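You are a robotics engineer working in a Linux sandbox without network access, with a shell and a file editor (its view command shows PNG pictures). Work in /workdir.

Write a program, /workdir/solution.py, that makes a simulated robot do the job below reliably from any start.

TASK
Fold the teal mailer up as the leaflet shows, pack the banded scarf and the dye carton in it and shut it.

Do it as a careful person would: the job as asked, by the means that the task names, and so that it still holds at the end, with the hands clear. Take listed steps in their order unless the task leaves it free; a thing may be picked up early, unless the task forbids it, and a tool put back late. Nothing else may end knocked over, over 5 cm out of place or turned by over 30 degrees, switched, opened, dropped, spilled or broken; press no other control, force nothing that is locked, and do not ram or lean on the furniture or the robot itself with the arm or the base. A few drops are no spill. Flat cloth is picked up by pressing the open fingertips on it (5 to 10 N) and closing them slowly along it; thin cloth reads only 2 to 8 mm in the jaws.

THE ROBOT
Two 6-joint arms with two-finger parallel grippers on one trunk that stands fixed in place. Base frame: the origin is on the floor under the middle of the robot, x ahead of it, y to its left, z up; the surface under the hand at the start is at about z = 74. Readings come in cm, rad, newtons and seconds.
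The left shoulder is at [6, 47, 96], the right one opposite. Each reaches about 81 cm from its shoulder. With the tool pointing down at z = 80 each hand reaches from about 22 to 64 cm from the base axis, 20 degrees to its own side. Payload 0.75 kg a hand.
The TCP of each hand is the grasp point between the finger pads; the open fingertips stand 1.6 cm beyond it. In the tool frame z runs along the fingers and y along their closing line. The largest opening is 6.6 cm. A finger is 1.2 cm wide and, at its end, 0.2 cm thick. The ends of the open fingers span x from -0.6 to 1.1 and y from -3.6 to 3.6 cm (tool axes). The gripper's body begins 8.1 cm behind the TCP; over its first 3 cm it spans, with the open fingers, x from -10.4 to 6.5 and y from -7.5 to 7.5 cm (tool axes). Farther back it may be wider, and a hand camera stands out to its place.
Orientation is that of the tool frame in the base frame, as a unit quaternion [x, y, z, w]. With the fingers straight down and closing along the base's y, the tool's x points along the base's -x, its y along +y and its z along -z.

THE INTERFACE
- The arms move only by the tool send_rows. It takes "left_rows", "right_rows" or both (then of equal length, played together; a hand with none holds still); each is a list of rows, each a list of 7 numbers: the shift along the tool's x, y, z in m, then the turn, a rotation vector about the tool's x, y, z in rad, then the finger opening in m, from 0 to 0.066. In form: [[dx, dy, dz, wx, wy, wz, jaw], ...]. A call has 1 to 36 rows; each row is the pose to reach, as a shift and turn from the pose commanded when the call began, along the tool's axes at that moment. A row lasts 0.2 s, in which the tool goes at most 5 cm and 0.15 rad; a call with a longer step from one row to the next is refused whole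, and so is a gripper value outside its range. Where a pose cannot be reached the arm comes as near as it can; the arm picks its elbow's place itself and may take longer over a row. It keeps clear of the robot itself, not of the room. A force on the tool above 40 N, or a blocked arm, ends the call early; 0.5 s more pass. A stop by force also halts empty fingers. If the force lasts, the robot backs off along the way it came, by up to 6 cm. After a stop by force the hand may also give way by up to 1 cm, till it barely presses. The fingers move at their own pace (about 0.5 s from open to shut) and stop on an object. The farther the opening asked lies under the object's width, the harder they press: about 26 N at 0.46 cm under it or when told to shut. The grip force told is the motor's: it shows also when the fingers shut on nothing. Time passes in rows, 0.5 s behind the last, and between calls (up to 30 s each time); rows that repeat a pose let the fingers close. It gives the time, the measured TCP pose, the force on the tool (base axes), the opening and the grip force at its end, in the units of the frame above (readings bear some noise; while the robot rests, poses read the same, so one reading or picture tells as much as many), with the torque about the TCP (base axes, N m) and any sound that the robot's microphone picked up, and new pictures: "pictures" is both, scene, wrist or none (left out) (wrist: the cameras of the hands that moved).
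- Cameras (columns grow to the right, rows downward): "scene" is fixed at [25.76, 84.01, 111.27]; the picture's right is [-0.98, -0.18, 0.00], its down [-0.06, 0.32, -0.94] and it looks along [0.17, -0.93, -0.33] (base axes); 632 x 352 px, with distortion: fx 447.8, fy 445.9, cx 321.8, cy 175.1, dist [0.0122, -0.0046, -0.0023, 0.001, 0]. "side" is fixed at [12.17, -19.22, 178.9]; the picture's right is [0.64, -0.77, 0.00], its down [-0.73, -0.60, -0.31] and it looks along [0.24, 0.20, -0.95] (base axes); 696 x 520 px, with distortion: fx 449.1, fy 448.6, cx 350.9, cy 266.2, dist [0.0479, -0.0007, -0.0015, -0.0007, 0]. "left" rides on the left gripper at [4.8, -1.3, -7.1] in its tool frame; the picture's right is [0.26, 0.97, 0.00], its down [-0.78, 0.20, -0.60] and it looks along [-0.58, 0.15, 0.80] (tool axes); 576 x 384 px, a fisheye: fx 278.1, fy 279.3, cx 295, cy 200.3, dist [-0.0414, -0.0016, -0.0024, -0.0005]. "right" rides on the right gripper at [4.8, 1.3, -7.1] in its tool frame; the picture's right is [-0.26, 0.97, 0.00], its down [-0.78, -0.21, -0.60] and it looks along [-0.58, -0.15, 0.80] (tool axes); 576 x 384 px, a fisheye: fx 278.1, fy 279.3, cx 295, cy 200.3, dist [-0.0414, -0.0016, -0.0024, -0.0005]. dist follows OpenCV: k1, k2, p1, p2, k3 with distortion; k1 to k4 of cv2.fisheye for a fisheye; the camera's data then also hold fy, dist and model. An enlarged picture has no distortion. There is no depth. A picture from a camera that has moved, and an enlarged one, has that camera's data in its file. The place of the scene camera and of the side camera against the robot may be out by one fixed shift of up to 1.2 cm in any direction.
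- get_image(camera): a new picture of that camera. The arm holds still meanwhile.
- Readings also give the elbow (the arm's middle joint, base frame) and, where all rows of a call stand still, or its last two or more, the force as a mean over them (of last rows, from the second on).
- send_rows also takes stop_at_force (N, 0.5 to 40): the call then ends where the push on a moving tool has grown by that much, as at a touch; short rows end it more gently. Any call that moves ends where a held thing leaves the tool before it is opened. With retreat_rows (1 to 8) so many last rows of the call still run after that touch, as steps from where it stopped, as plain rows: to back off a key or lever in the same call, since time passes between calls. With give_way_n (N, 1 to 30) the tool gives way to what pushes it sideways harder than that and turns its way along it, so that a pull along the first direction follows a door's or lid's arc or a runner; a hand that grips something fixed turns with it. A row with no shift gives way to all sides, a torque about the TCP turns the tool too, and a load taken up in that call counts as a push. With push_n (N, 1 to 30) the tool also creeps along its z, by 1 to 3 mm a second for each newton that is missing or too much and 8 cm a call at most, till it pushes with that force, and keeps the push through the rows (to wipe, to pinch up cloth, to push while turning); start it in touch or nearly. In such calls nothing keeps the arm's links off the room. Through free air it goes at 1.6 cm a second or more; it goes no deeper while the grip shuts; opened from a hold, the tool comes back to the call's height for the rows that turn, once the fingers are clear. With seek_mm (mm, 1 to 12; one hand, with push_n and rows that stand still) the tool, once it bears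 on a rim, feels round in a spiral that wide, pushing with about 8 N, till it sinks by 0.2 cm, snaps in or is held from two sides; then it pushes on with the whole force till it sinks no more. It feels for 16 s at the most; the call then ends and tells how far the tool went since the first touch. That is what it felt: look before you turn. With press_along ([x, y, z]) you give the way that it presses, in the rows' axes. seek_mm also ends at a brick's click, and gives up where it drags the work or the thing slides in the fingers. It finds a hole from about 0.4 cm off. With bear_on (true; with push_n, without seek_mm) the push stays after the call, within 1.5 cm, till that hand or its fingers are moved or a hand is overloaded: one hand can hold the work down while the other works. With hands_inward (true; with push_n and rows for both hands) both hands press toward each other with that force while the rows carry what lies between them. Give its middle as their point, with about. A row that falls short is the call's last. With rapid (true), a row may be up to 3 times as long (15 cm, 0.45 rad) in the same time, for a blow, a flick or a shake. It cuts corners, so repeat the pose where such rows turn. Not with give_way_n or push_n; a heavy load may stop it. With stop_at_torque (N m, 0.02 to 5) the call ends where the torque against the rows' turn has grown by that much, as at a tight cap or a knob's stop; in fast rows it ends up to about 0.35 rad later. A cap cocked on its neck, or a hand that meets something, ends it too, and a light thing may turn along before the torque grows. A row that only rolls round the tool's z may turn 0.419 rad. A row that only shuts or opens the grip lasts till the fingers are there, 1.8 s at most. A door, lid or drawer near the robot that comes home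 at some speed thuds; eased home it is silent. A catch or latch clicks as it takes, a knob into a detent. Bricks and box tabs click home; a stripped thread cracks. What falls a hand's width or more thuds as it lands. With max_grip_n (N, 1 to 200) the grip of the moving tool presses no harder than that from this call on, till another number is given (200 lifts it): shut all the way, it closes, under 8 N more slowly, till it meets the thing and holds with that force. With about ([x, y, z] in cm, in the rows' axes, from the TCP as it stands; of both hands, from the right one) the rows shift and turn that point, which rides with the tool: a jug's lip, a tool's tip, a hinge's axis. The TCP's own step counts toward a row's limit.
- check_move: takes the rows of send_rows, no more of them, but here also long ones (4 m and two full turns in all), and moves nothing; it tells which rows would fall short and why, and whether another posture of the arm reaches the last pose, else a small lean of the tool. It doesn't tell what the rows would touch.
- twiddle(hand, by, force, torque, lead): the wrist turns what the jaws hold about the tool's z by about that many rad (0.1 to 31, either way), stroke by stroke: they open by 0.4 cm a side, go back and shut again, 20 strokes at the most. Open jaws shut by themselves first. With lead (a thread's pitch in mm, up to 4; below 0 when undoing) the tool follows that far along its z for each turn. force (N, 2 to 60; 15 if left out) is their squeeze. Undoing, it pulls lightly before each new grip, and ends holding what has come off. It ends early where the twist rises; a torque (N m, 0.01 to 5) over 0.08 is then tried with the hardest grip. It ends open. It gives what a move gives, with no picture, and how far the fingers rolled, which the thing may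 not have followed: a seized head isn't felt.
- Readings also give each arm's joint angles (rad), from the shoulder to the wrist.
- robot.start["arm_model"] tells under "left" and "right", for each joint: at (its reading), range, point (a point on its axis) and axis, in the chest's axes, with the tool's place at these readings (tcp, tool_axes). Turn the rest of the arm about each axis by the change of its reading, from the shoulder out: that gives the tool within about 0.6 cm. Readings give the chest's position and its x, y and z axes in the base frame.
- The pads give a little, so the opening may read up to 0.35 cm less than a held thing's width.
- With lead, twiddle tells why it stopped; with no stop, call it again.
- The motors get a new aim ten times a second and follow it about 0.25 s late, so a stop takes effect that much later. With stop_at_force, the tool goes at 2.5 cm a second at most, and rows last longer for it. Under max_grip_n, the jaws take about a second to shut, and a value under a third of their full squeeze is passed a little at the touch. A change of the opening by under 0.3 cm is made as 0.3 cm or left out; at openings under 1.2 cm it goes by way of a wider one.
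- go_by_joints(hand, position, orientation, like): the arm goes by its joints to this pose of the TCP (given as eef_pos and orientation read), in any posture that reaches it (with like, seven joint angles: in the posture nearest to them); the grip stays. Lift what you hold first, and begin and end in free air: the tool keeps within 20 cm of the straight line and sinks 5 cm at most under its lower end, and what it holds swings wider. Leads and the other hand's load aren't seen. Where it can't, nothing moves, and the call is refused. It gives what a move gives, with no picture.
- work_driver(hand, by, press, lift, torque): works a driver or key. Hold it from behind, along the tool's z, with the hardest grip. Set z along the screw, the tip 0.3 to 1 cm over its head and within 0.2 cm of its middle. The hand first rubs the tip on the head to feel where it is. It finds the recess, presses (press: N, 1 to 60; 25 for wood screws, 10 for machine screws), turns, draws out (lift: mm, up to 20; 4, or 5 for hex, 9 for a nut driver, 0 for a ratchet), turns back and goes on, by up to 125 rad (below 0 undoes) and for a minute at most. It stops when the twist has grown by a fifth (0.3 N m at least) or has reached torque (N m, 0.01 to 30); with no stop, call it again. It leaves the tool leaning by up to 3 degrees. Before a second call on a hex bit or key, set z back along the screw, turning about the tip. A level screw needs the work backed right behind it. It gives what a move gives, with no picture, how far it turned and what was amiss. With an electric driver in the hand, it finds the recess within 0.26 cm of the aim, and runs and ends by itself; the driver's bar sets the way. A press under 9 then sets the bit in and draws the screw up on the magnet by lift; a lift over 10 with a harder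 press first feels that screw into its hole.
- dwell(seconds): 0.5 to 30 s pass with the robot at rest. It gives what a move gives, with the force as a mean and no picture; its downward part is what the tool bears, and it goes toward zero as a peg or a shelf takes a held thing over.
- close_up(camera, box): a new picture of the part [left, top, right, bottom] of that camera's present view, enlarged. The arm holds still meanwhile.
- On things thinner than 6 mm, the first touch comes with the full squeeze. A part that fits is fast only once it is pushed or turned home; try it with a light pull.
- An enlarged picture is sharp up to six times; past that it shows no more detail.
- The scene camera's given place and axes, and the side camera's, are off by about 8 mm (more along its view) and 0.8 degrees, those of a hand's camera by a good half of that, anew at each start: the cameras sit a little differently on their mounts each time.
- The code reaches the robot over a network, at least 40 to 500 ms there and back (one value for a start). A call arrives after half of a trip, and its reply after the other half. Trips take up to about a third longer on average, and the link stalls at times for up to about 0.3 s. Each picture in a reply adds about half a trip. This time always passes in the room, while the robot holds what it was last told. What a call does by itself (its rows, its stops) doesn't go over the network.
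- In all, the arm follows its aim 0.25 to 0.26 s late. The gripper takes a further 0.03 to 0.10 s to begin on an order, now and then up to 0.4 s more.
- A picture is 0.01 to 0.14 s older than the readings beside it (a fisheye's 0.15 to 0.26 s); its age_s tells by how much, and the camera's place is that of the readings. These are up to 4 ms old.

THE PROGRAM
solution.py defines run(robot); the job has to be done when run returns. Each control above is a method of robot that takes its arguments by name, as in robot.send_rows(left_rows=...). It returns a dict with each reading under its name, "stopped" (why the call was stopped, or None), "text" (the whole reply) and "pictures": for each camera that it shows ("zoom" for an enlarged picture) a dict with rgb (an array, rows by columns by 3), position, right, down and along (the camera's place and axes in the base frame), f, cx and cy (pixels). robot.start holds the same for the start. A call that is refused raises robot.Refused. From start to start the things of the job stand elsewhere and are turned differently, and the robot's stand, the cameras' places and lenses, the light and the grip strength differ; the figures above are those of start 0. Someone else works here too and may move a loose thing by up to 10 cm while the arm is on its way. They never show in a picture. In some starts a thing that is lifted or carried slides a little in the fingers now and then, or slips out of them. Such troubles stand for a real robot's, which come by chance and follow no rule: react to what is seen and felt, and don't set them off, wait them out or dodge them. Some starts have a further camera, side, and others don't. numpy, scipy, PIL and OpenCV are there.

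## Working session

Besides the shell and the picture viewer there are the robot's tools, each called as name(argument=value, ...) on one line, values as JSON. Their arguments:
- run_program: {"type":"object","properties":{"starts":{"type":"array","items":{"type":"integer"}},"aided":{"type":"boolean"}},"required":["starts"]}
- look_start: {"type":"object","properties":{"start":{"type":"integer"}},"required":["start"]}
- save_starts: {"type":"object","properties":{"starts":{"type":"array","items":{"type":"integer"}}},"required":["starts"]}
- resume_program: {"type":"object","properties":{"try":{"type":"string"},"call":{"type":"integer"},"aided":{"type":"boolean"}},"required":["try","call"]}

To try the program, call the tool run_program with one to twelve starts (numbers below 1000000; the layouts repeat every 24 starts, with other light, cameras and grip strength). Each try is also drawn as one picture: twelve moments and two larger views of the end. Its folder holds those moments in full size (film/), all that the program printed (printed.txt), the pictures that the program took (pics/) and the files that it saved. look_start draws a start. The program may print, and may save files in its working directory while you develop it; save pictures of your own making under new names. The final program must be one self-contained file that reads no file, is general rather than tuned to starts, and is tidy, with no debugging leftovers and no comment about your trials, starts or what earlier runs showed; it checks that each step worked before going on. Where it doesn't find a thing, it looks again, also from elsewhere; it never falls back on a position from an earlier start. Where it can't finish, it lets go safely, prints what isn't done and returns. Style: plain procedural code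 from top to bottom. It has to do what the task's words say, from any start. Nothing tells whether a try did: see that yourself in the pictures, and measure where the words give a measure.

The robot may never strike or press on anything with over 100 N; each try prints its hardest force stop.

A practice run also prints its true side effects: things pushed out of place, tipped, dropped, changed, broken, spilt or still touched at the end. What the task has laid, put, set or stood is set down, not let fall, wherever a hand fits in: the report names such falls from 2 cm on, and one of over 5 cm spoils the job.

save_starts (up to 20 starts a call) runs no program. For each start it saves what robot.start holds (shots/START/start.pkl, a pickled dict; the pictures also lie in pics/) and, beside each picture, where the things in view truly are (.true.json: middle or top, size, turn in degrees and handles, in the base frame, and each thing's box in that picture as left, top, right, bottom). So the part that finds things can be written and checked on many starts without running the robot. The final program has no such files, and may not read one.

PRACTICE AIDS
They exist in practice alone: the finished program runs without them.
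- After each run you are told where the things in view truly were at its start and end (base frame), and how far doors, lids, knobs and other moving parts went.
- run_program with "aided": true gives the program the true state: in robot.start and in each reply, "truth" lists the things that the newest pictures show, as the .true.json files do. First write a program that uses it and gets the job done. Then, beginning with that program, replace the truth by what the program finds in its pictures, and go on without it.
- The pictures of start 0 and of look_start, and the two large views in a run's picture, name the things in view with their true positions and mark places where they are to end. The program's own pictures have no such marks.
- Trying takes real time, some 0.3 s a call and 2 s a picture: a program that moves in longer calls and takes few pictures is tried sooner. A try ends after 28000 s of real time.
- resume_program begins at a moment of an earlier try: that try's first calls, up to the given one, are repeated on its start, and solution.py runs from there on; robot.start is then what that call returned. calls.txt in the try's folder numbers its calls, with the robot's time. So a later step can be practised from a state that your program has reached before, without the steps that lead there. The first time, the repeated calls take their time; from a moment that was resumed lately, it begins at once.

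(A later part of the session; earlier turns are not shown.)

```bash
cd /workdir; cat src/g_stage.py src/h_find.py src/i_pack.py src/w_run.py src/x_dev.py
```

```text
# ---------------------------------------------------------------- getting ready, and keeping the mailer in reach

VIEWS = (((-14, 2, 14), (30, 5, 90)), ((-10, -2, 9), (-20, 25, 40)), ((-14, 2, 8), (90, 25, 30)), ((-13, -3, 9), (-35, 28, -20)),
         ((-13, -2, 7), (-20, 30, 70)), ((-13, 2, 7), (30, 10, 10)), ((-14, 0, 6), (100, 20, 80)))
CELLS = np.stack(np.meshgrid(np.arange(0, 80, 0.25), np.arange(-70, 70, 0.25), indexing="ij"), -1)


def overhead(x, y, height, tilt=0, facing=0):
    """A pose in the base frame, with the open fingertips at x, y and the camera facing that azimuth."""
    rot = leaning(facing, tilt, facing)
    return Pose(np.array([x, y, TABLE + height]) - rot @ fingertip(OPEN, 0), rot, OPEN)


def find_blank():
    """Looks over the table from several places until the flat blank is in view."""
    for left, right in ((24, -12), (38, -2), (8, -28)):
        fly(left=[overhead(36, left, 26, -5, -50)], right=[overhead(36, right, 26, -5, 50)])
        W.pose, score = search_pose(pictures(*HANDS))
        if score > 0.45:
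            return
    raise Stuck("the teal mailer is not to be seen")


def calibrate(views):
    """Learns the joints' offsets and the blank's pose from views of the blank; begins again if they disagree."""
    for _ in range(3):
        seen = []
        for point, lean in views:
            fly(**{hand: [viewpoint(hand, point, lean)] for hand in HANDS})
            seen += filter(None, map(sight_blank, HANDS, pictures(*HANDS)))
            counts = [sum(view[0] == hand for view in seen) for hand in HANDS]
            error = fit_arms(seen) if min(counts) else np.inf
        if min(counts) >= 2 and error < 0.25:
            return
        find_blank()
    raise Stuck("the hands cannot be placed against the mailer")


def survey(*places):
    """Pictures of the table from above, with the right hand at each of these y and the left hand beside it."""
    cams = []
    for y in places:
        fly(left=[overhead(33, y + 44, 26, -10)], right=[overhead(33, y, 26, -10)])
        cams += pictures(*HANDS)
    return cams


def map_table(cams):
    """For each cell of the table, how far it is to the nearest thing other than the mailer."""
    votes = np.zeros(CELLS.shape[:2])
    for cam in cams:
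        taken = np.where(np.logical_or(*colours(cam)), -1.0, cam["rgb"].max(2) > 70)
        votes += pick(taken, project(cam, np.dstack([CELLS, np.full(votes.shape, TABLE + 0.6)])))
    beside = (np.abs(in_mailer(np.dstack([CELLS, votes]))[..., :2]) > (10, 7)).any(2)
    things = cv2.morphologyEx(np.uint8((votes > 0) & (CELLS[..., 0] > 27) & beside), cv2.MORPH_OPEN, np.ones((5, 5)))
    things = cv2.morphologyEx(things, cv2.MORPH_CLOSE, np.ones((17, 17)))
    W.room = (cv2.distanceTransform(1 - things, cv2.DIST_L2, 5) - cv2.distanceTransform(things, cv2.DIST_L2, 5)) / 4


def crowding(points, pose, margin=1.2):
    """How far the worst of these points of the mailer's frame comes nearer than margin to other things."""
    return max(0, margin - sample(W.room, 4 * (in_world(points, pose)[:, :2] - CELLS[0, 0])[:, ::-1]).min())


def footprint():
    """Points along the edges of the mailer's panels that are low enough to meet things on the table."""
    points = folded({name: np.vstack([np.linspace([*a, 0], [*b, 0], 8) for a, b in zip(p[3], p[3][1:] + p[3][:1])])
                     for name, p in PANELS.items()}, W.angle)
    return points[points[:, 2] < 3.2]


def best_stage(yaw, points):
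    """The pose of the mailer nearest to where both hands work best, with the table free at these points of its frame."""
    poses = [np.array([x, y, np.radians(yaw + d)]) for x in (36.5, 35.5) for y in np.arange(6, 23.0) for d in (0, -5, 5)]
    return min(poses, key=lambda p: 10 * crowding(points, p) + p[1] + abs(p[0] - 36.5) + 0.6 * abs(np.degrees(p[2]) - yaw))


def next_leg(goal):
    """The end of the first straight slide on a way to goal that keeps clear of other things."""
    points, change = footprint(), pose_change(goal, W.pose)
    margin = 2.5 - crowding(points, goal, 2.5)

    def cost(via):
        legs = np.vstack([np.linspace(W.pose, via, 8)[1:], np.linspace(via, W.pose + change, 8)[1:]])
        detour = np.linalg.norm((via - W.pose) * [1, 1, 15]) + np.linalg.norm((W.pose + change - via) * [1, 1, 15])
        return sum(crowding(points, pose, margin) ** 2 for pose in legs) + 0.3 * detour + 1.5 * (via != W.pose + change).any()
    vias = [W.pose + change] + [np.array([x, y, W.pose[2] + part * change[2]]) for x in range(31, 42, 2) for y in range(6, 27, 3)
                                for part in (0, 0.5, 1)]
    step = min((via for via in vias if np.abs((via - W.pose) * [1, 1, 15]).max() > 0.7), key=cost) - W.pose
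    return W.pose + step / np.ceil(abs(step[2]) / 0.6 + 1e-9)


def drag_blank(goal):
    """Presses the fingertips of both hands on panels that lie flat, and slides the mailer to goal."""
    if max(W.angle.values()) < 20:
        points = np.vstack([SURFACE[name] for name in PANELS if name.endswith(("inner", "ear", "wing", "tuck"))])
    else:
        points = np.array([(s * x, 0, HALF) for s in (-1, 1) for x in (17.5, 19, 20.5)])
    places = {}
    for hand in HANDS:
        ideal = 37, (W.pose[1] + goal[1]) / 2 - 21 * SIDE[hand]
        misses = [np.linalg.norm(in_world(points, pose)[:, :2] - ideal, axis=1) for pose in (W.pose, goal)]
        places[hand] = points[np.maximum(*misses).argmin()]

    def at(hand, pose, height, down=0, pull=0):
        point = in_world([*places[hand][:2], 0.4 + height], pose)
        way = in_world(places[hand], goal) - in_world(places[hand])
        dx, dy, _ = point - W.arm[hand].point[0]
        away = np.degrees(np.arctan2(dy, dx))
        rot = leaning(away, np.clip(np.hypot(dx, dy) - 36, 0, 35), away)
        return Pose(point - rot @ fingertip(0, 0), rot, 0, pull * way / max(np.linalg.norm(way), 0.5) - down * UP)
    fly(**{hand: [at(hand, W.pose, 10), at(hand, W.pose, 2)] for hand in HANDS})
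    play({hand: [at(hand, W.pose, 0.5)] for hand in HANDS}, speed=0.7, free=True)
    play({hand: [at(hand, W.pose, 0), at(hand, W.pose, 0, 4)] for hand in HANDS}, speed=0.4)
    play({hand: [at(hand, pose, 0, 4, 2.5) for pose in np.linspace(W.pose, goal, 5)[[0, 0, 1, 2, 3, 4]]] for hand in HANDS},
         speed=0.8, hold=2, push_n=9, press_along=unit(sum(-arm.goal[1][2] for arm in W.arm.values())).tolist())
    for arm in W.arm.values():
        arm.lost = True
    play({hand: [at(hand, goal, 0), at(hand, goal, 3)] for hand in HANDS}, speed=1.5)
    play({hand: [at(hand, goal, 12)] for hand in HANDS})
    W.pose = goal


def slide_box(goal):
    """Takes the box by its front wall and slides it to goal."""
    hand = "left" if W.pose[1] + goal[1] > 16 else "right"
    pinch_front_wall(hand, 0)
    go(hand, *[carried(present(hand), pose) for pose in np.linspace(W.pose, goal, 5)[1:]], speed=0.8, spin=0.04, hold=2)
    W.pose = goal
    free_front_wall(hand)


def stage(yaw, reach, slack=(1.8, 2.2, 0.11)):
    """Slides the mailer to where the next step can be done, with the table free to reach cm on its right."""
    for _ in range(8):
        points = np.vstack([footprint(), [(reach, y, 0) for y in range(-7, 8)], [(reach - 3, y, 0) for y in range(-12, 13)]])
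        goal = best_stage(yaw, points)
        if ((np.abs(pose_change(goal, W.pose)) < slack).all() and W.pose[1] < 23
                and crowding(points, W.pose) < crowding(points, goal) + 0.9):
            return
        flat = max(W.angle[hand + " outer"] + W.angle[hand + " inner"] for hand in HANDS) < 12
        try:
            (drag_blank if flat else slide_box)(next_leg(goal))
        except Blocked:
            back_off()
        look(*HANDS)
    raise Stuck("the mailer does not slide into reach")


# ---------------------------------------------------------------- finding the goods
# A thing's place is the middle of its top face and the way of its length: x, y, z, yaw.

Goods = namedtuple("Goods", "name length width height pale")      # pale: where, along its length, its top is pale
SCARF = Goods("banded scarf", 11.3, 5.3, 1.9, (-1.97, 1.97))
CARTON = Goods("dye carton", 9.0, 5.2, 1.8, (-2.3, 4.5))


def markings(goods, cam):
    """Which pixels show the scarf's blue and purple or the carton's yellow, and how pale each pixel is."""
    r, g, b = cv2.split(cv2.GaussianBlur(cam["rgb"].astype(np.float32), (0, 0), 0.8))
    if goods is SCARF:
        return (b > 1.3 * g) & (b - np.minimum(r, g) > 30), b / 200
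    return (r + b < 1.67 * g) & (r > 0.95 * g) & (g > 70), b / 200


def search_thing(goods, cams):
    """The place on the table at which the pictures best show the thing's markings, and how well they do."""
    cells = np.dstack([CELLS[60:260], np.full(CELLS[60:260].shape[:2], TABLE + 2.5)])
    coloured, pale = np.float32(np.max([[pick(image, project(cam, cells)) for image in markings(goods, cam)] for cam in cams], 0))
    dx, dy = np.mgrid[-30:31, -30:31] / 4
    found = []
    for yaw in np.radians(np.arange(0, 360, 10)):
        u, v = dx * np.cos(yaw) + dy * np.sin(yaw), dy * np.cos(yaw) - dx * np.sin(yaw)
        beyond = np.maximum(np.abs(u) - goods.length / 2, np.abs(v) - goods.width / 2)
        on_pale = (goods.pale[0] < u) & (u < goods.pale[1])
        ends, middle, ring = (zone / zone.sum() for zone in ((beyond < 0) & ~on_pale, (beyond < 0) & on_pale, (0 < beyond) & (beyond < 1)))
        match = cv2.filter2D(coloured, -1, ends - middle - ring)
        score = match * (1 + cv2.filter2D(pale, -1, middle - ring))
        found.append((score.max(), *cells.reshape(-1, 3)[score.argmax()], yaw))
    return np.array(max(found)[1:]), max(found)[0]


def fit_thing(goods, cams, place):
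    """Moves the place until the outline of the thing's top, and that of its pale part, lie on edges in the pictures."""
    lines = [(u, v, 1, 0) for u in {-goods.length / 2, *goods.pale, goods.length / 2} for v in np.linspace(-2.3, 2.3, 15)]
    lines += [(u * goods.length, s * goods.width / 2, 0, 1) for s in (-1, 1) for u in np.linspace(-0.47, 0.47, 30)]
    points, normals = (np.insert(a, 2, 0, 1) for a in np.hsplit(np.array(lines), 2))
    points = points + np.multiply.outer([[0.07, 0.2, 0.45], [-0.07, -0.2, -0.45]], normals)
    images = [(prepared(cam)["known"], *cv2.split(cv2.GaussianBlur(cam["rgb"].astype(np.float32), (0, 0), 1.0))) for cam in cams]

    def cost(x):
        total = 0
        for cam, (known, *channels) in zip(cams, images):
            uv = project(cam, points @ turn(x[3] * UP).T + x[:3])
            step = np.linalg.norm([np.subtract(*sample(channel, uv)) for channel in channels], axis=0)
            total -= np.mean(np.where(sample(known, uv).min(0) > 0, np.tanh(step / 70), 0.3), axis=1) @ [2, 1, 1]
        return total + 0.01 * (x[2] - place[2]) ** 2
    starts = [place + [*turn(place[3] * UP) @ [u, v, 0], 0] for u in (0, -1, 1, -2, 2) for v in (-0.3, 0.3)]
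    return min((minimize(cost, x, method="Nelder-Mead", options=dict(
        initial_simplex=np.vstack([x, x + np.diag([0.4, 0.4, 0.6, 0.08])]), xatol=0.01, fatol=1e-3)) for x in starts),
        key=lambda fit: fit.fun).x


def find_thing(goods, cams):
    """The thing's place, or None if the pictures do not show it."""
    place, score = search_thing(goods, cams)
    if score < 0.2:
        return None
    return fit_thing(goods, [cam for cam in cams if pick(markings(goods, cam)[1], project(cam, place[:3])) > 0.3] or cams, place)


# ---------------------------------------------------------------- packing

GRIP_DEPTH = 1.1


def over_thing(place, lean, height, jaw, ahead=-1.0):
    """The right hand's pose with the fingertips height over a thing's top. The lean is an azimuth and a tilt."""
    rot = leaning(*lean, lean[0] + 180)
    return Pose(place[:3] + about(UP, lean[0]) @ [ahead, 0, height] - rot @ fingertip(jaw, 0), rot, jaw)


def strain(pose):
    """How ill a pose suits the right arm's joints."""
    q, miss, twist = posture(W.arm["right"], pose)
    return 30 * miss + 0.4 * twist + 0.5 * max(0, np.degrees(q[1]) - 63) + 0.3 * abs(q[5])


def nearness(pose):
    """How far the hand's body comes too near to the mailer, or to the robot's own bench."""
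    card = (in_world(folded(SURFACE, W.angle)) - pose.p) @ pose.rot
    gap = np.linalg.norm(np.maximum(np.abs(card - [-2, 0, -14]) - [8.5, 7.5, 6], 0), axis=1).min()
    x, _, z = pose.p + pose.rot @ [-10.4, 0, -9]
    return max(0, 3 - gap) + max(0, min(21 - x, TABLE + 12 - z))


def best_lean(place):
    """The lean along the thing's length that suits the hand both where the thing lies and in the box."""
    in_box = {tilt: strain(spot("right", (-1.7, 0, 1), (0, tilt, 180), 0)) + tilt / 10 for tilt in (11, 16, 21, 26)}

    def cost(lean):
        pose = over_thing(place, lean, -GRIP_DEPTH, OPEN)
        return in_box[lean[1]] + 2 * strain(pose) + 2 * nearness(pose)
    return min(((np.degrees(place[3]) + flip, tilt) for flip in (0, 180) for tilt in in_box), key=cost)


def take_thing(goods, place):
    """Looks at the thing from close by, grips it across its width and lifts it. Gives how it sits in the hand."""
    for _ in range(4):
        lean = best_lean(place)
        fly(right=[over_thing(place, lean, 10, OPEN), over_thing(place, lean, 4, OPEN, 0.5)])
        before, place = place, find_thing(goods, pictures("right"))
        if place is None:
            break
        turned = (np.degrees(place[3]) - lean[0] + 90) % 180 - 90
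        if np.linalg.norm(place[:2] - before[:2]) < 1.5 and abs(turned) < 10:
            lean = lean[0] + turned, lean[1]
            go("right", over_thing(place, lean, 0.7, OPEN), speed=0.8, free=True)
            go("right", over_thing(place, lean, -GRIP_DEPTH, OPEN), speed=0.5, hold=1)
            go("right", over_thing(place, lean, -GRIP_DEPTH, 0), hold=6, max_grip_n=12)
            if abs(W.reply["right_grip_width"] - goods.width) > 0.7:
                break
            p, rot = W.arm["right"].goal
            go("right", over_thing(place, lean, 2, 0), speed=0.8, carrying=True)
            return (place[:3] - p) @ rot, turn(place[3] * UP)[:, 0] @ rot, lean[1]
    raise Blocked(f"the hand misses the {goods.name}")


def put_thing(goods, floor, middle, axis, tilt):
    """Carries the thing over the side wall, sees how it sits in the jaws and sets it down at the height floor."""
    def at(x, y, bottom, jaw=0):
        return spot("right", (x, y, bottom + goods.height - GRIP_DEPTH), (0, tilt, 180), jaw)
    clear, loose = at(-26, -3.5, 4), goods.width + 0.6
    play({"right": flight("right", clear._replace(rot=W.arm["right"].goal[1]), clear)}, speed=2, spin=0.1, free=True, carrying=True)
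    go("right", at(-18.5, -3, 7.8), at(-1.7, -3, 7.8), speed=1.5, free=True, carrying=True)
    cams, (p, rot) = pictures("right"), tool_pose("right")
    place = fit_thing(goods, cams, np.r_[p + rot @ middle, np.arctan2(*(rot @ axis)[1::-1])])
    x = np.clip(in_mailer(place[:3])[0] - 0.7, -2.5, 2.5) - 1.7
    if abs(W.reply["right_grip_width"] - goods.width) > 1:
        raise Blocked(f"the {goods.name} has slipped out")
    go("right", at(x, -0.1, 7.5), at(x, 0.15, floor - 0.1), speed=0.6, hold=2, carrying=True)
    go("right", at(x, 0.15, floor - 0.1, loose), hold=4)
    go("right", at(x, 0, 7, loose), at(x, -3, 8.5, OPEN), speed=0.7, max_grip_n=200)
    fly(right=[spot("right", (-16, -4, 16), (0, 8, 90), OPEN)])


def seek_thing(goods):
    """Looks over the table, from more places if need be, and notes anew where it is free."""
    cams = survey(-28, -12)
    map_table(cams)
    place = find_thing(goods, cams)
    if place is None:
        place = find_thing(goods, survey(2, -42))
    if place is None:
        raise Stuck(f"the {goods.name} is not to be seen")
    return place


def pack(goods, floor):
    """Puts the thing in the box, again if need be, until it is seen there."""
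    for _ in range(5):
        place = seek_thing(goods)
        try:
            stage(-88, 14.5)
            hold_side_wall("left", 9)
            look_while_held("right")
            put_thing(goods, floor, *take_thing(goods, place))
            let_go("left")
        except Blocked:
            back_off()
        place = find_thing(goods, look(*HANDS))
        if place is not None and (np.abs(in_mailer(place[:3])[:2]) < (7, 4.5)).all():
            return
    raise Stuck(f"the {goods.name} does not get into the box")


# ---------------------------------------------------------------- the job

def back_off():
    """Frees both hands after a move that was cut short: first the one that moved, then the one that holds the mailer."""
    def attempt(hand, pose, **options):
        with suppress(Blocked, Stuck):
            go(hand, pose, **options)
    hands, arm = sorted(HANDS, key=lambda hand: hand not in W.busy), W.arm["right"]
    if W.reply["right_grip_width"] > arm.jaw + 4:
        attempt("right", shifted(present("right"), (TABLE + 2.5 - arm.goal[0][2]) * UP), speed=0.4, stop_at_force=18)
    for hand in hands:
        jaw = max(W.arm[hand].jaw, min(W.reply[hand + "_grip_width"] + 3, OPEN))
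        attempt(hand, present(hand, jaw), hold=2)
        for shift in (-4 * W.arm[hand].goal[1][:, 2], 7 * UP):
            attempt(hand, shifted(present(hand, jaw), shift), speed=1.5, max_grip_n=200)


def fold(action, args, least, changed, yaw=-90, reach=24, clicks=0):
    """Does one step of the folding, again if need be, until each crease in least stands at its angle or more."""
    for tries in range(5):
        lacking = [f"the {name} panel does not stay folded" for name in least if W.angle[name] < least[name]]
        lacking += ["the side wall's tabs do not click home"] * (W.clicks < clicks)
        if not lacking:
            return
        if tries == 4:
            raise Stuck(lacking[0])
        try:
            stage(yaw, reach)
            action(*args)
        except Blocked:
            back_off()
        look(*HANDS, changed=changed)


def lift_wall(wall):
    if W.angle[f"left {wall} ear"] < 9:
        loosen_ear(wall)
    raise_wall(wall)


def get_ready(robot):
    W.robot, W.reply, W.angle = robot, robot.start, dict.fromkeys(PANELS, 0.0)
    for hand in HANDS:
        W.arm[hand] = make_arm(robot.start, hand)
        W.arm[hand].mount = fit_mount(robot.start, hand)[:2]
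    find_blank()
    calibrate(VIEWS[:4])
    map_table(survey(-28, -12))
    stage(-90, 24, (1.0, 1.2, 0.06))
    calibrate(VIEWS)


def raise_walls():
    for wall in ("back", "front"):
        fold(lift_wall, [wall], {wall: 30}, [wall, f"left {wall} ear"])
    fold(crease_front_wall, [], {"front": 72}, ["front"])
    fold(crease_back_wall, [], {"back": 72}, ["back"])


def fold_ears():
    for hand in HANDS:
        for wall in ("back", "front"):
            fold(fold_ear, [hand, wall], {f"{hand} {wall} ear": 72}, [f"{hand} {wall} ear"])
    fold(straighten_walls, [], {"back": 82, "front": 82}, ["back", "front"])


def fold_sides():
    for hand, yaw, reach in (("right", -90, 24), ("left", -80, 10)):
        flap, clicks = side_flap(hand), W.clicks + 2
        fold(lift_side, [hand], {flap[0]: 20}, flap, yaw, reach)
        fold(latch_side, [hand, clicks], {flap[0]: 80, flap[2]: 80}, flap, yaw, min(reach, 12.5), clicks)


def pack_goods():
    pack(SCARF, 2 * HALF)
    pack(CARTON, 2 * HALF + SCARF.height)


def shut_box():
    for hand in ("right", "left"):
        fold(fold_wing, [hand], {hand + " wing": 84}, [hand + " wing"], -88, 10)
    fold(fold_tuck, [], {"tuck": 42}, ["tuck"], -88, 10)
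    fold(shut_lid, [], {"lid": 85}, ["lid", "tuck"], -88, 10)


import pickle, time, traceback, sys
np.set_printoptions(precision=2, suppress=True, linewidth=200)
AIDED = False; LOOKS = []; LOG = []; BIAS = np.zeros(3); TR = {}; TC = [-9]; T0 = time.time()
def truth(): return TR
def tpose(T):
    m = T['teal mailer']; a = np.radians(m['yaw'])
    for n, sg in (('back wall', 1), ('front wall', -1)):
        if n in T:
            d = (np.array(T[n]['pivot']) - m['centre']) * sg; b = np.arctan2(d[1], d[0]) - np.pi / 2
            a = a + np.pi * np.round((b - a) / np.pi); break
    if 'left outer wall' in T and 'right outer wall' in T:
        d = np.array(T['right outer wall']['pivot']) - T['left outer wall']['pivot']; a = np.arctan2(d[1], d[0])
    return W.pose + pose_change([m['centre'][0], m['centre'][1], a], W.pose)
def short(n): return ''.join(w[0] for w in n.split()) if ' ' in n else n
def key_of(n): return n.replace(' wall top',' top').replace(' wall','').replace('lid wing','wing').replace('tuck flap','tuck')
def tangles(T0):
    T={key_of(n):t for n,t in T0.items() if 'now' in t}; A={k:t['now'] for k,t in T.items()}
    def ang(k,sg):
        d=mailer_axes().T@np.array(T[k]['axis'])*(1 if k.startswith('left') else -1); return np.degrees(np.arctan2(d[2]*sg,d[1]))
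    for s in HANDS:
        if s+' front ear' in T: A.setdefault('front',ang(s+' front ear',-1))
        if s+' back ear' in T: A.setdefault('back',ang(s+' back ear',1))
    for s in HANDS:
        if s+' wing' in T and 'back' in A: A.setdefault('lid',(ang(s+' wing',1)-A['back']+90)%360-90)
    return A
def astr(A): return ' '.join(f"{short(n)}={v:.0f}" for n, v in sorted(A.items()) if abs(v) > 1.5)
def pstr(p): return f"({p[0]:.1f},{p[1]:.1f},{np.degrees(p[2]):.0f})"
def where(): return '/'.join(f.name for f in traceback.extract_stack()[:-2] if f.filename.endswith('solution.py') and f.name not in ('run','guarded','look','fold','track','<module>','play','go','fly','<listcomp>'))
def say(*a): print(f"[{W.reply['clock']:.0f}]", *a, file=open('log.txt','a'), flush=True)
_take = take_readings
def take_readings(reply):
    odd=[l for l in reply.get('text','').split('\n') if l.strip() and not l.startswith(('left_','right_','chest','clock','truth','stops so far','picture')) and 'joints allow' not in l]
    if 'left_joint angles' in reply:
        _take(reply); LOG.append(dict(where=' '.join(f'{f.name}:{f.lineno}' for f in traceback.extract_stack()[:-1] if f.filename.endswith('solution.py') and f.name not in ('run','guarded','fold','play','go')), pose=W.pose,
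            reply={k:v for k,v in reply.items() if k not in ('pictures','text','truth')}, arms={h:dict(goal=a.goal,force=a.force,jaw=a.jaw,now=tool_pose(h),q=a.q,offset=a.offset,lead=a.lead,command=a.command) for h,a in W.arm.items()}))
    if odd: say('  TEXT',where(),' / '.join(odd)[:200])
    if reply.get('pictures') and reply['clock'] > TC[0] + 3: TR.clear()
    if reply.get('pictures'): TC[0] = reply['clock']; TR.update({t['name'].replace('teal mailer ', ''): t for t in reply.get('truth', [])})
def keep(kind, cams, **k):
    LOOKS.append(dict(kind=kind, where=where(), clock=W.reply['clock'], cams=[dict(c, rgb=cv2.imencode('.png', c['rgb'])[1]) for c in cams], truth=dict(TR),
        pose=None if W.pose is None else W.pose.copy(), angle=dict(W.angle), hands={h:(*tool_pose(h),W.reply[h+'_grip_width']) for h in HANDS}, **k))
_track = globals().get('track')
def track(cams, changed=()):
    keep('track', cams, changed=list(changed)); old = dict(W.angle)
    if not AIDED: _track(cams, changed)
    has = 'teal mailer' in TR
    if has: tp, ta = tpose(TR) + W.bias, tangles(TR); LOOKS[-1].update(tpose=tp, tangle=ta)
    if AIDED and has: W.pose = tp; W.angle.update(ta)
    err = ''
    if has and not AIDED: err = ' ERR '+pstr(W.pose-tp)+' '+' '.join(f'{short(k)}{W.angle[k]-v:+.0f}' for k,v in ta.items() if abs(W.angle[k]-v)>5)
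    say(where(), pstr(W.pose), ' '.join(f"{short(k)}={v:.0f}" for k,v in W.angle.items() if abs(v-old[k])>3 or k in changed)+err)
_fit_thing = fit_thing
def fit_thing(goods, cams, place):
    keep('thing', cams, name=goods.name, near=place); p = _fit_thing(goods, cams, place); t = TR.get(goods.name); e = ''
    if t: e = p-[*t['centre'][:2],t['foot_top_z'][1],np.radians(t['yaw'])]; e[3]=(np.degrees(e[3])+90)%180-90
    say(where(), goods.name, 'in mailer', in_mailer(p[:3]), 'moved', p[:3]-place[:3], 'ERR', e, 'grip', W.reply['right_grip_width']); return p
_fit_arms = fit_arms
def fit_arms(views):
    e = _fit_arms(views); W.last = (len(views), e); W.views = list(views); return e
_calibrate = calibrate
def calibrate(views):
    _calibrate(views); W.bias = W.pose - tpose(TR) if 'teal mailer' in TR else np.zeros(3); say('cal', W.last[0], round(W.last[1], 3), pstr(W.pose), 'err', pstr(W.pose - tpose(TR)) if 'teal mailer' in TR else '', *[np.degrees(a.offset).round(1) for a in W.arm.values()])
_map_table = map_table
def map_table(cams):
    keep('survey', cams); _map_table(cams); np.save('room.npy', W.room)
_next_leg = next_leg
def next_leg(goal):
    g = _next_leg(goal); say('slide', pstr(W.pose), '>', pstr(g), 'goal', pstr(goal)); return g
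_back_off = back_off
def back_off():
    e = sys.exc_info(); say('BLOCKED', str(e[1])[:110], [f'{f.name}:{f.lineno}' for f in traceback.extract_tb(e[2])][1:]); _back_off()
def save_state(name):
    pickle.dump({k: v for k, v in vars(W).items() if k != 'robot'}, open(name + '.state', 'wb')); say('STATE', name, f'real {time.time()-T0:.0f}')
def guarded(robot, state, *steps):
    try:
        if state: vars(W).update(pickle.load(open(state, 'rb'))); W.robot = robot; take_readings(robot.start)
        else: get_ready(robot); save_state('ready')
        for f in steps: f(); save_state(f.__name__)
        print('DONE', W.reply['clock'])
    except Exception as e: print('ERR', W.reply['clock'], str(e)[:100]); say('ERR', type(e).__name__, str(e)[:100], [f'{f.name}:{f.lineno}' for f in traceback.extract_tb(sys.exc_info()[2])])
    finally: pickle.dump(LOOKS, open('looks.pkl', 'wb')); pickle.dump(LOG, open('log.pkl', 'wb'))
```

```bash
cd /workdir; cat src/d_cal.py; cat sq.py; grep -n "def press_side" -A16 src_v5/f_fold.py; ls runs | tail -15
```

```text
# ---------------------------------------------------------------- seeing the fingers and the flat blank

def finger_corners(jaw, s):
    """Corners of the last 3.2 cm of a finger in the tool frame: four at its end, four behind."""
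    y = jaw / 2
    return np.array([(0.87, y, 1.6), (0.87, y + 0.21, 1.6), (-0.11, y + 0.21, 1.6), (-0.11, y, 1.6),
                     (1.52, y + 0.31, -1.6), (1.52, y + 1.57, -1.6), (-1.25, y + 1.57, -1.6),
                     (-1.25, y + 0.31, -1.6)]) * [1, s, 1]


def finger_silhouette(jaw, eye):
    """Points on the fingers' outline as seen from eye, with the edge's direction and the way out of the finger."""
    faces = [(0, 1, 2, 3), (0, 1, 5, 4), (1, 2, 6, 5), (2, 3, 7, 6), (3, 0, 4, 7)]
    found = []
    for s in (1, -1):
        c = finger_corners(jaw, s)
        facing = []
        for f in faces:
            n = np.cross(c[f[2]] - c[f[0]], c[f[3]] - c[f[1]])
            facing.append(n @ (c[f[0]] - c.mean(0)) * (n @ (eye - c[f[0]])) > 0)
        for i in range(5):
            for j in range(i):
                ends = c[sorted(set(faces[i]) & set(faces[j]))]
                if len(ends) == 2 and facing[i] != facing[j] and np.linalg.norm(ends[1] - ends[0]) > 0.5:
                    along = unit(ends[1] - ends[0])
                    found += [(p, along, unit(p - c.mean(0)))
                              for p in np.linspace(ends[0] + 0.15 * along, ends[1] - 0.15 * along, 12)]
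    return [np.array(a) for a in zip(*found)]


def edge_normals(cam, points, along, outward):
    uv = project(cam, points)
    n = (project(cam, points + 0.02 * along) - uv)[:, ::-1] * [1, -1]
    n /= np.linalg.norm(n, axis=1)[:, None] + 1e-9
    return uv, n * np.sign(np.sum(n * (project(cam, points + 0.02 * outward) - uv), 1))[:, None]


def find_drop(image, uv, normal, reach, ratio):
    """Where, within reach pixels along each normal, the image falls most steeply to under ratio of its value."""
    steps = np.arange(-reach - 3, reach + 3.1, 0.5)
    profile = sample(image, uv[:, None] + steps[None, :, None] * normal[:, None])
    fall = profile[:, :-4] - profile[:, 4:]
    score = fall[:, 4:-4] * (profile[:, 10:-2] < ratio * profile[:, :-12]) / (1 + (steps[6:-6] / reach) ** 2)
    k, i = score.argmax(1) + 4, np.arange(len(uv))
    a, b, c = fall[i, k - 1], fall[i, k], fall[i, k + 1]
    shift = steps[k + 2] + np.clip(0.25 * (a - c) / np.minimum(a - 2 * b + c, -1e-3), -0.5, 0.5)
    return uv + shift[:, None] * normal, score.max(1)


def align_camera(cam, points, seen, normal, weight, scale, stiffness, home=None):
    """Moves the camera so that the points fall on the edges seen. Gives it, the misses and the information matrix."""
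    for _ in range(3):
        miss = np.sum((project(cam, points) - seen) * normal, 1)
        jac = np.array([np.sum((project(nudged(cam, d), points) - seen) * normal, 1) - miss
                        for d in np.eye(6) * 1e-4]).T / 1e-4
        w = weight / (1 + (miss / scale) ** 2)
        info = jac.T @ (jac * w[:, None])
        away = np.r_[cam["position"] - home["position"], turn_of(cam["R"] @ home["R"].T)] if home else np.zeros(6)
        cam = nudged(cam, -np.linalg.solve(info + np.diag(stiffness), jac.T @ (w * miss) + stiffness * away))
    return cam, miss, info


def fit_mount(reply, hand):
    """The hand camera's true place in the tool frame, from the fingers in its picture."""
    home = camera_of(reply["pictures"][hand])
    rot = Rotation.from_quat(reply[hand + "_orientation"]).as_matrix()
    home.update(position=rot.T @ (home["position"] - reply[hand + "_eef_pos"]), R=rot.T @ home["R"])
    bright = cv2.GaussianBlur(home["rgb"][..., 1].astype(np.float32), (0, 0), 0.6)
    cam = home
    for reach in (30, 25, 15, 8, 4, 3, 2):
        points, along, outward = finger_silhouette(reply[hand + "_grip_width"], cam["position"])
        uv, normal = edge_normals(cam, points, along, outward)
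        seen, score = find_drop(bright, uv, -normal, reach, 0.65)
        cam, miss, _ = align_camera(cam, points, seen, normal, score > 12, reach / 4,
                                    np.array([0.25, 0.25, 0.25, 1e4, 1e4, 1e4]), home)
    return cam["position"], cam["R"], np.mean((np.abs(miss) < 0.8) & (score > 12))


def hand_camera(hand, picture):
    p, rot = tool_pose(hand)
    place, axes = W.arm[hand].mount
    return dict(picture, position=p + rot @ place, R=rot @ axes)


def fit_flat(cam, pose, reaches=(30, 20, 12, 8, 5, 3, 3)):
    """The camera's true place against the flat blank, how many edge points agree, and the information matrix."""
    rgb = cv2.GaussianBlur(cam["rgb"].astype(np.float32), (0, 0), 0.7)
    teal, bright = np.clip(rgb[..., 1] - rgb[..., 0], 0, None), rgb.max(2)
    points, outward = in_world(FLAT_POINTS, pose), FLAT_NORMALS @ mailer_axes(pose).T
    for reach in reaches:
        uv, normal = edge_normals(cam, points, np.cross(UP, outward), outward)
        seen, score = find_drop(teal, uv, normal, reach, 0.45)
        good = ((score > 10) & (seen > 3).all(1) & (seen < np.array(teal.shape[::-1]) - 4).all(1)
                & (sample(bright, seen + 7 * normal) > 60))
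        cam, miss, info = align_camera(cam, points, seen, normal, good, reach / 5, np.array([5, 5, 5, 500, 500, 500.0]))
    return cam, int((good & (np.abs(miss) < 1)).sum()), info


def pictures(*hands):
    play({hand: [Pose(*W.arm[hand].goal, W.arm[hand].jaw, W.arm[hand].force)] for hand in hands}, pictures="wrist")
    return [hand_camera(hand, W.reply["pictures"][hand]) for hand in hands]


def colours(cam):
    """Which pixels show the teal card, and which the wooden table."""
    r, g, b = cv2.split(cv2.GaussianBlur(cam["rgb"].astype(np.float32), (0, 0), 0.8))
    warmth = (r - b) / (r + b + 20) * (r > 70)
    return (g - r > 0.17 * (g + r + 10)) & (b < 1.25 * g), warmth > 0.55 * np.median(np.r_[warmth[warmth > 0.12], 0.25])


def pick(image, uv):
    """The image's nearest pixels, and 0 outside it."""
    u, v = np.rint(uv[..., 0]).astype(int), np.rint(uv[..., 1]).astype(int)
    return np.pad(image, 1)[np.clip(v + 1, 0, image.shape[0] + 1), np.clip(u + 1, 0, image.shape[1] + 1)]


def search_pose(cams):
    """The pose, anywhere before the robot, at which most of the mailer falls on teal and least on the table."""
    points = folded(SURFACE, W.angle)
    signs = [cv2.blur(np.subtract(*colours(cam), dtype=np.float32), (5, 5)) for cam in cams]

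    def ranked(xs, ys, yaws, stride):
        places = np.array([(x, y, 0) for x in xs for y in ys])
        found = []
        for yaw in yaws:
            world = in_world(points[::stride], (0, 0, yaw)) + places[:, None]
            score = sum(pick(sign, project(cam, world)).mean(1) for cam, sign in zip(cams, signs))
            found.append((score.max() / len(cams), (*places[score.argmax(), :2], yaw)))
        return sorted(found, reverse=True)
    steps = np.linspace(-1, 1, 7)
    coarse = ranked(np.arange(20, 54, 2.0), np.arange(-20, 42, 2.0), np.radians(np.arange(-270, 90, 10)), 3)
    score, pose = max(ranked(x + 2 * steps, y + 2 * steps, yaw + 0.1 * steps, 1)[0] for _, (x, y, yaw) in coarse[:5])
    return np.array(pose), score


def fit_arms(views):
    """The joints' offsets and the blank's pose that best explain where the hands were seen to be against the blank."""
    def misses(x):
        out = [3 * x[3:], 0.01 * (x[:3] - W.pose)]
        for hand, q, p, rot in views:
            p1, r1 = forward(W.arm[hand], q + x[3:].reshape(2, 6)[HANDS.index(hand)])[:2]
            out += [p1 - in_world(p, x[:3]), 10 * turn_of(r1 @ (mailer_axes(x[:3]) @ rot).T)]
        return np.concatenate(out)
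    fit = least_squares(misses, np.r_[W.pose, W.arm["left"].offset, W.arm["right"].offset], loss="soft_l1", f_scale=0.3)
    W.pose = fit.x[:3]
    for arm, offset in zip(W.arm.values(), fit.x[3:].reshape(2, 6)):
        p, rot = forward(arm, inverse(arm, *arm.goal, arm.q + arm.offset)[0] - arm.offset + offset)[:2]
        arm.goal, arm.offset = (p, rot), offset
    return np.sqrt(np.mean(fit.fun[15:] ** 2))


def sight_blank(hand, cam):
    """The hand's joints and its true pose in the mailer's frame, from its picture of the flat blank; None if unsure."""
    arm, pose = W.arm[hand], W.pose
    true, count, _ = fit_flat(cam, pose)
    if count < 250:
        found = search_pose([cam])[0]
        again, more, _ = fit_flat(cam, found)
        if more > count:
            true, count, pose = again, more, found
    rot = true["R"] @ arm.mount[1].T
    place = (true["position"] - rot @ arm.mount[0] - in_world([0, 0, 0], pose)) @ mailer_axes(pose)
    return (hand, arm.q.copy(), place, mailer_axes(pose).T @ rot) if count > 120 else None


import pickle,numpy as np,sys,glob
np.set_printoptions(precision=1,suppress=True,linewidth=200)
for run in sys.argv[3:]:
    L=pickle.load(open(f'runs/{run}/log.pkl','rb')); print('==',run); n=0; prev=None
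    for e in L:
        w=e['where']; r=e['reply']
        if any(k in w for k in sys.argv[1].split(',')) and prev is not None and 'let_go' not in w:
            c,sn=np.cos(e['pose'][2]),np.sin(e['pose'][2]); R=np.array([[c,-sn,0],[sn,c,0],[0,0,1]])
            h=max(('left','right'),key=lambda h:np.linalg.norm(e['arms'][h]['command'][0]-prev['arms'][h]['command'][0])+abs(e['arms'][h]['jaw']-prev['arms'][h]['jaw']))
            A=e['arms'][h]; t=np.array([0.38,0,1.6]); g=A['goal'][0]+A['goal'][1]@t; nn=A['now'][0]+A['now'][1]@t; n+=1
            if n>int(sys.argv[2]): break
            print(f"{r['clock']:.0f} {w.split()[-1][-9:]} {h[0]} at {(nn-[*e['pose'][:2],74])@R} miss {(nn-g)@R} F {(np.array(r[h+'_force'])@R).round().astype(int)} g {r[h+'_grip_width']}/{r[h+'_finger_force']}")
        prev=e
338:def press_side(hand):
339-    """Presses on the side wall's top, so that the tabs click home."""
340-    go(hand, *[spot(hand, (-8.8, ROLL_AT, z), across(5), 0) for z in (8, 7.3)], speed=0.5, free=True)
341-    go(hand, *[spot(hand, (-8.8, ROLL_AT, 6.6), across(5), 0, force=(0, 0, -down)) for down in (0, 10)], speed=0.3, hold=3)
342-    let_go(hand)
343-
344-
345-def lift_side(hand):
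346-    pinch_front_wall(OTHER[hand])
347-    look(hand)
348-    loosen_side(hand)
349-    raise_side(hand)
350-    fly(**{hand: [home(hand)]})
351-    free_front_wall(OTHER[hand])
352-
353-
354-def latch_side(hand):
072_start20
072_start3
072_start7
073_start24
073_start25
073_start26
073_start27
073_start28
073_start29
073_start30
073_start31
073_start32
073_start33
073_start34
073_start35
```

```bash
cd /workdir; cut -c1-200 runs/073_start31/log.txt
```

```text
[24] cal 8 0.055 (35.9,9.8,-85) err  [-1.3 -0.2 -0.1  3.   1.2 -5.6] [ 0.9  0.5 -0.9 -2.5 -0.5  1.2]
[34] slide (35.9,9.8,-85) > (36.5,8.0,-90) goal (36.5,8.0,-90)
[53] get_ready/stage (36.6,8.3,-89) lfe=-3 lbe=-4
[89] cal 14 0.043 (36.4,8.4,-89) err  [-1.2 -0.2  0.   3.   1.2 -5.8] [ 1.1  0.4 -0.5 -2.6 -0.9  1.6]
[89] STATE ready real 132
[102] raise_walls/lift_wall/loosen_ear/look_while_held (36.6,8.4,-89) 
[137] raise_walls/lift_wall/raise_wall/look_while_held (36.6,8.4,-89) lbe=13
[166] raise_walls (36.6,8.3,-89) back=47 lbe=15
[177] raise_walls/lift_wall/loosen_ear/look_while_held (36.8,8.6,-90) 
[209] raise_walls/lift_wall/raise_wall/look_while_held (37.0,8.8,-90) lfe=15
[236] raise_walls (37.1,8.7,-89) front=46 lfe=17
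[251] raise_walls/crease_front_wall/look_while_held (37.3,9.0,-89) 
[282] raise_walls (37.9,9.1,-91) front=87 lfe=-2 rfe=-7
[296] raise_walls/crease_back_wall/look_while_held (38.0,9.1,-91) 
[335] raise_walls (37.1,9.1,-88) back=85 tuck=-1 lbe=-4 rbe=-10
[335] STATE raise_walls real 574
[350] fold_ears/fold_ear/look_while_held (37.2,9.2,-88) 
[384] fold_ears (37.1,9.2,-88) back=75 lbe=101
[399] fold_ears/fold_ear/look_while_held (37.1,9.3,-88) 
[433] fold_ears (37.2,9.3,-88) front=76 lfe=103
[447] fold_ears/fold_ear/look_while_held (37.5,9.3,-88) 
[482] fold_ears (37.3,9.1,-88) rbe=100
[497] fold_ears/fold_ear/look_while_held (37.3,9.1,-88) 
[532] fold_ears (37.3,9.1,-88) rfe=98
[547] fold_ears/straighten_walls/look_while_held (37.5,9.0,-89) 
[580] fold_ears (37.3,9.0,-88) front=87 back=86
[580] STATE fold_ears real 1020
[597] fold_sides/lift_side/look_while_held (37.6,9.1,-89) front=90
[647] fold_sides (37.6,9.0,-88) ro=33 rt=8 ri=21
[647] slide (37.6,9.0,-88) > (36.5,6.0,-90) goal (36.5,6.0,-90)
[676] fold_sides/stage (36.5,7.4,-90) ro=27 rfe=89
[692] fold_sides/latch_side/look_while_held (36.8,7.3,-90) front=91
[722]   TEXT fold_sides/latch_side/squeeze_side heard: click, click
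[742] fold_sides (36.8,7.0,-89) back=90 ro=90 rt=90 ri=90 rbe=90
[742] slide (36.8,7.0,-89) > (36.5,6.0,-80) goal (36.5,6.0,-80)
[772] fold_sides/stage (36.4,5.8,-79) 
[788] fold_sides/lift_side/look_while_held (36.4,6.0,-79) 
[838] fold_sides (36.4,6.0,-79) lo=33 lt=6 li=20
[855] fold_sides/latch_side/look_while_held (36.6,6.0,-79) 
[884]   TEXT fold_sides/latch_side/squeeze_side heard: click, click
[906] fold_sides (36.6,6.1,-78) lo=90 lt=90 li=90 lfe=90 lbe=90
[906] STATE fold_sides real 1501
[917] pack_goods/pack/seek_thing/find_thing banded scarf in mailer [32.05 -2.79  2.4 ] moved [-0.13  0.13 -0.1 ] ERR  grip 6.49
[917] slide (36.6,6.1,-78) > (36.5,6.0,-88) goal (36.5,6.0,-88)
[942] pack_goods/pack/stage (36.3,6.0,-88) 
[957] pack_goods/pack/look_while_held (36.4,6.3,-88) 
[961] pack_goods/pack/take_thing/find_thing banded scarf in mailer [32.33  3.01  2.63] moved [-0.13  0.09  0.13] ERR  grip 6.58
[984] pack_goods/pack/put_thing banded scarf in mailer [ 0.36 -3.08  9.55] moved [-0.    0.34 -0.02] ERR  grip 5.38
[1010] pack_goods/pack (37.7,3.1,-71) 
[1010] pack_goods/pack/find_thing banded scarf in mailer [-0.34  1.    2.09] moved [ 0.55 -0.   -0.41] ERR  grip 6.46
[1022] pack_goods/pack/seek_thing/find_thing dye carton in mailer [32.37  2.16  2.5 ] moved [ 0.04 -0.06 -0.  ] ERR  grip 6.46
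[1022] slide (37.7,3.1,-71) > (36.5,6.0,-88) goal (36.5,6.0,-88)
[1047] pack_goods/pack/stage (36.4,5.7,-88) lw=-3
[1062] pack_goods/pack/look_while_held (36.5,6.1,-88) 
[1066] pack_goods/pack/take_thing/find_thing dye carton in mailer [33.42 12.86  2.53] moved [0.01 0.04 0.03] ERR  grip 6.49
[1090] pack_goods/pack/put_thing dye carton in mailer [ 0.55 -2.91  9.76] moved [-0.02  0.21  0.13] ERR  grip 5.11
[1115] pack_goods/pack (33.2,5.1,-90) rw=77
[1115] pack_goods/pack/find_thing dye carton in mailer [-1.73 -1.36  2.12] moved [ 1.35  0.79 -0.38] ERR  grip 6.58
[1115] STATE pack_goods real 1840
[1115] slide (33.2,5.1,-90) > (36.5,6.0,-88) goal (36.5,6.0,-88)
[1146] shut_box/stage (36.2,6.2,-86) 
[1161] shut_box/fold_wing/look_while_held (36.4,6.6,-87) 
[1211] shut_box (36.1,5.9,-87) rw=92
[1227] shut_box/fold_wing/look_while_held (36.2,5.8,-87) 
[1277] shut_box (36.1,6.0,-86) lw=90
[1293] shut_box/fold_tuck/look_while_held (36.2,5.8,-86) 
[1332] shut_box (36.5,6.3,-86) tuck=56
[1346] shut_box/shut_lid/look_while_held (36.5,6.3,-86) 
[1389] shut_box (36.4,6.3,-86) lid=87 tuck=85 rw=70
[1389] STATE shut_box real 2244
```

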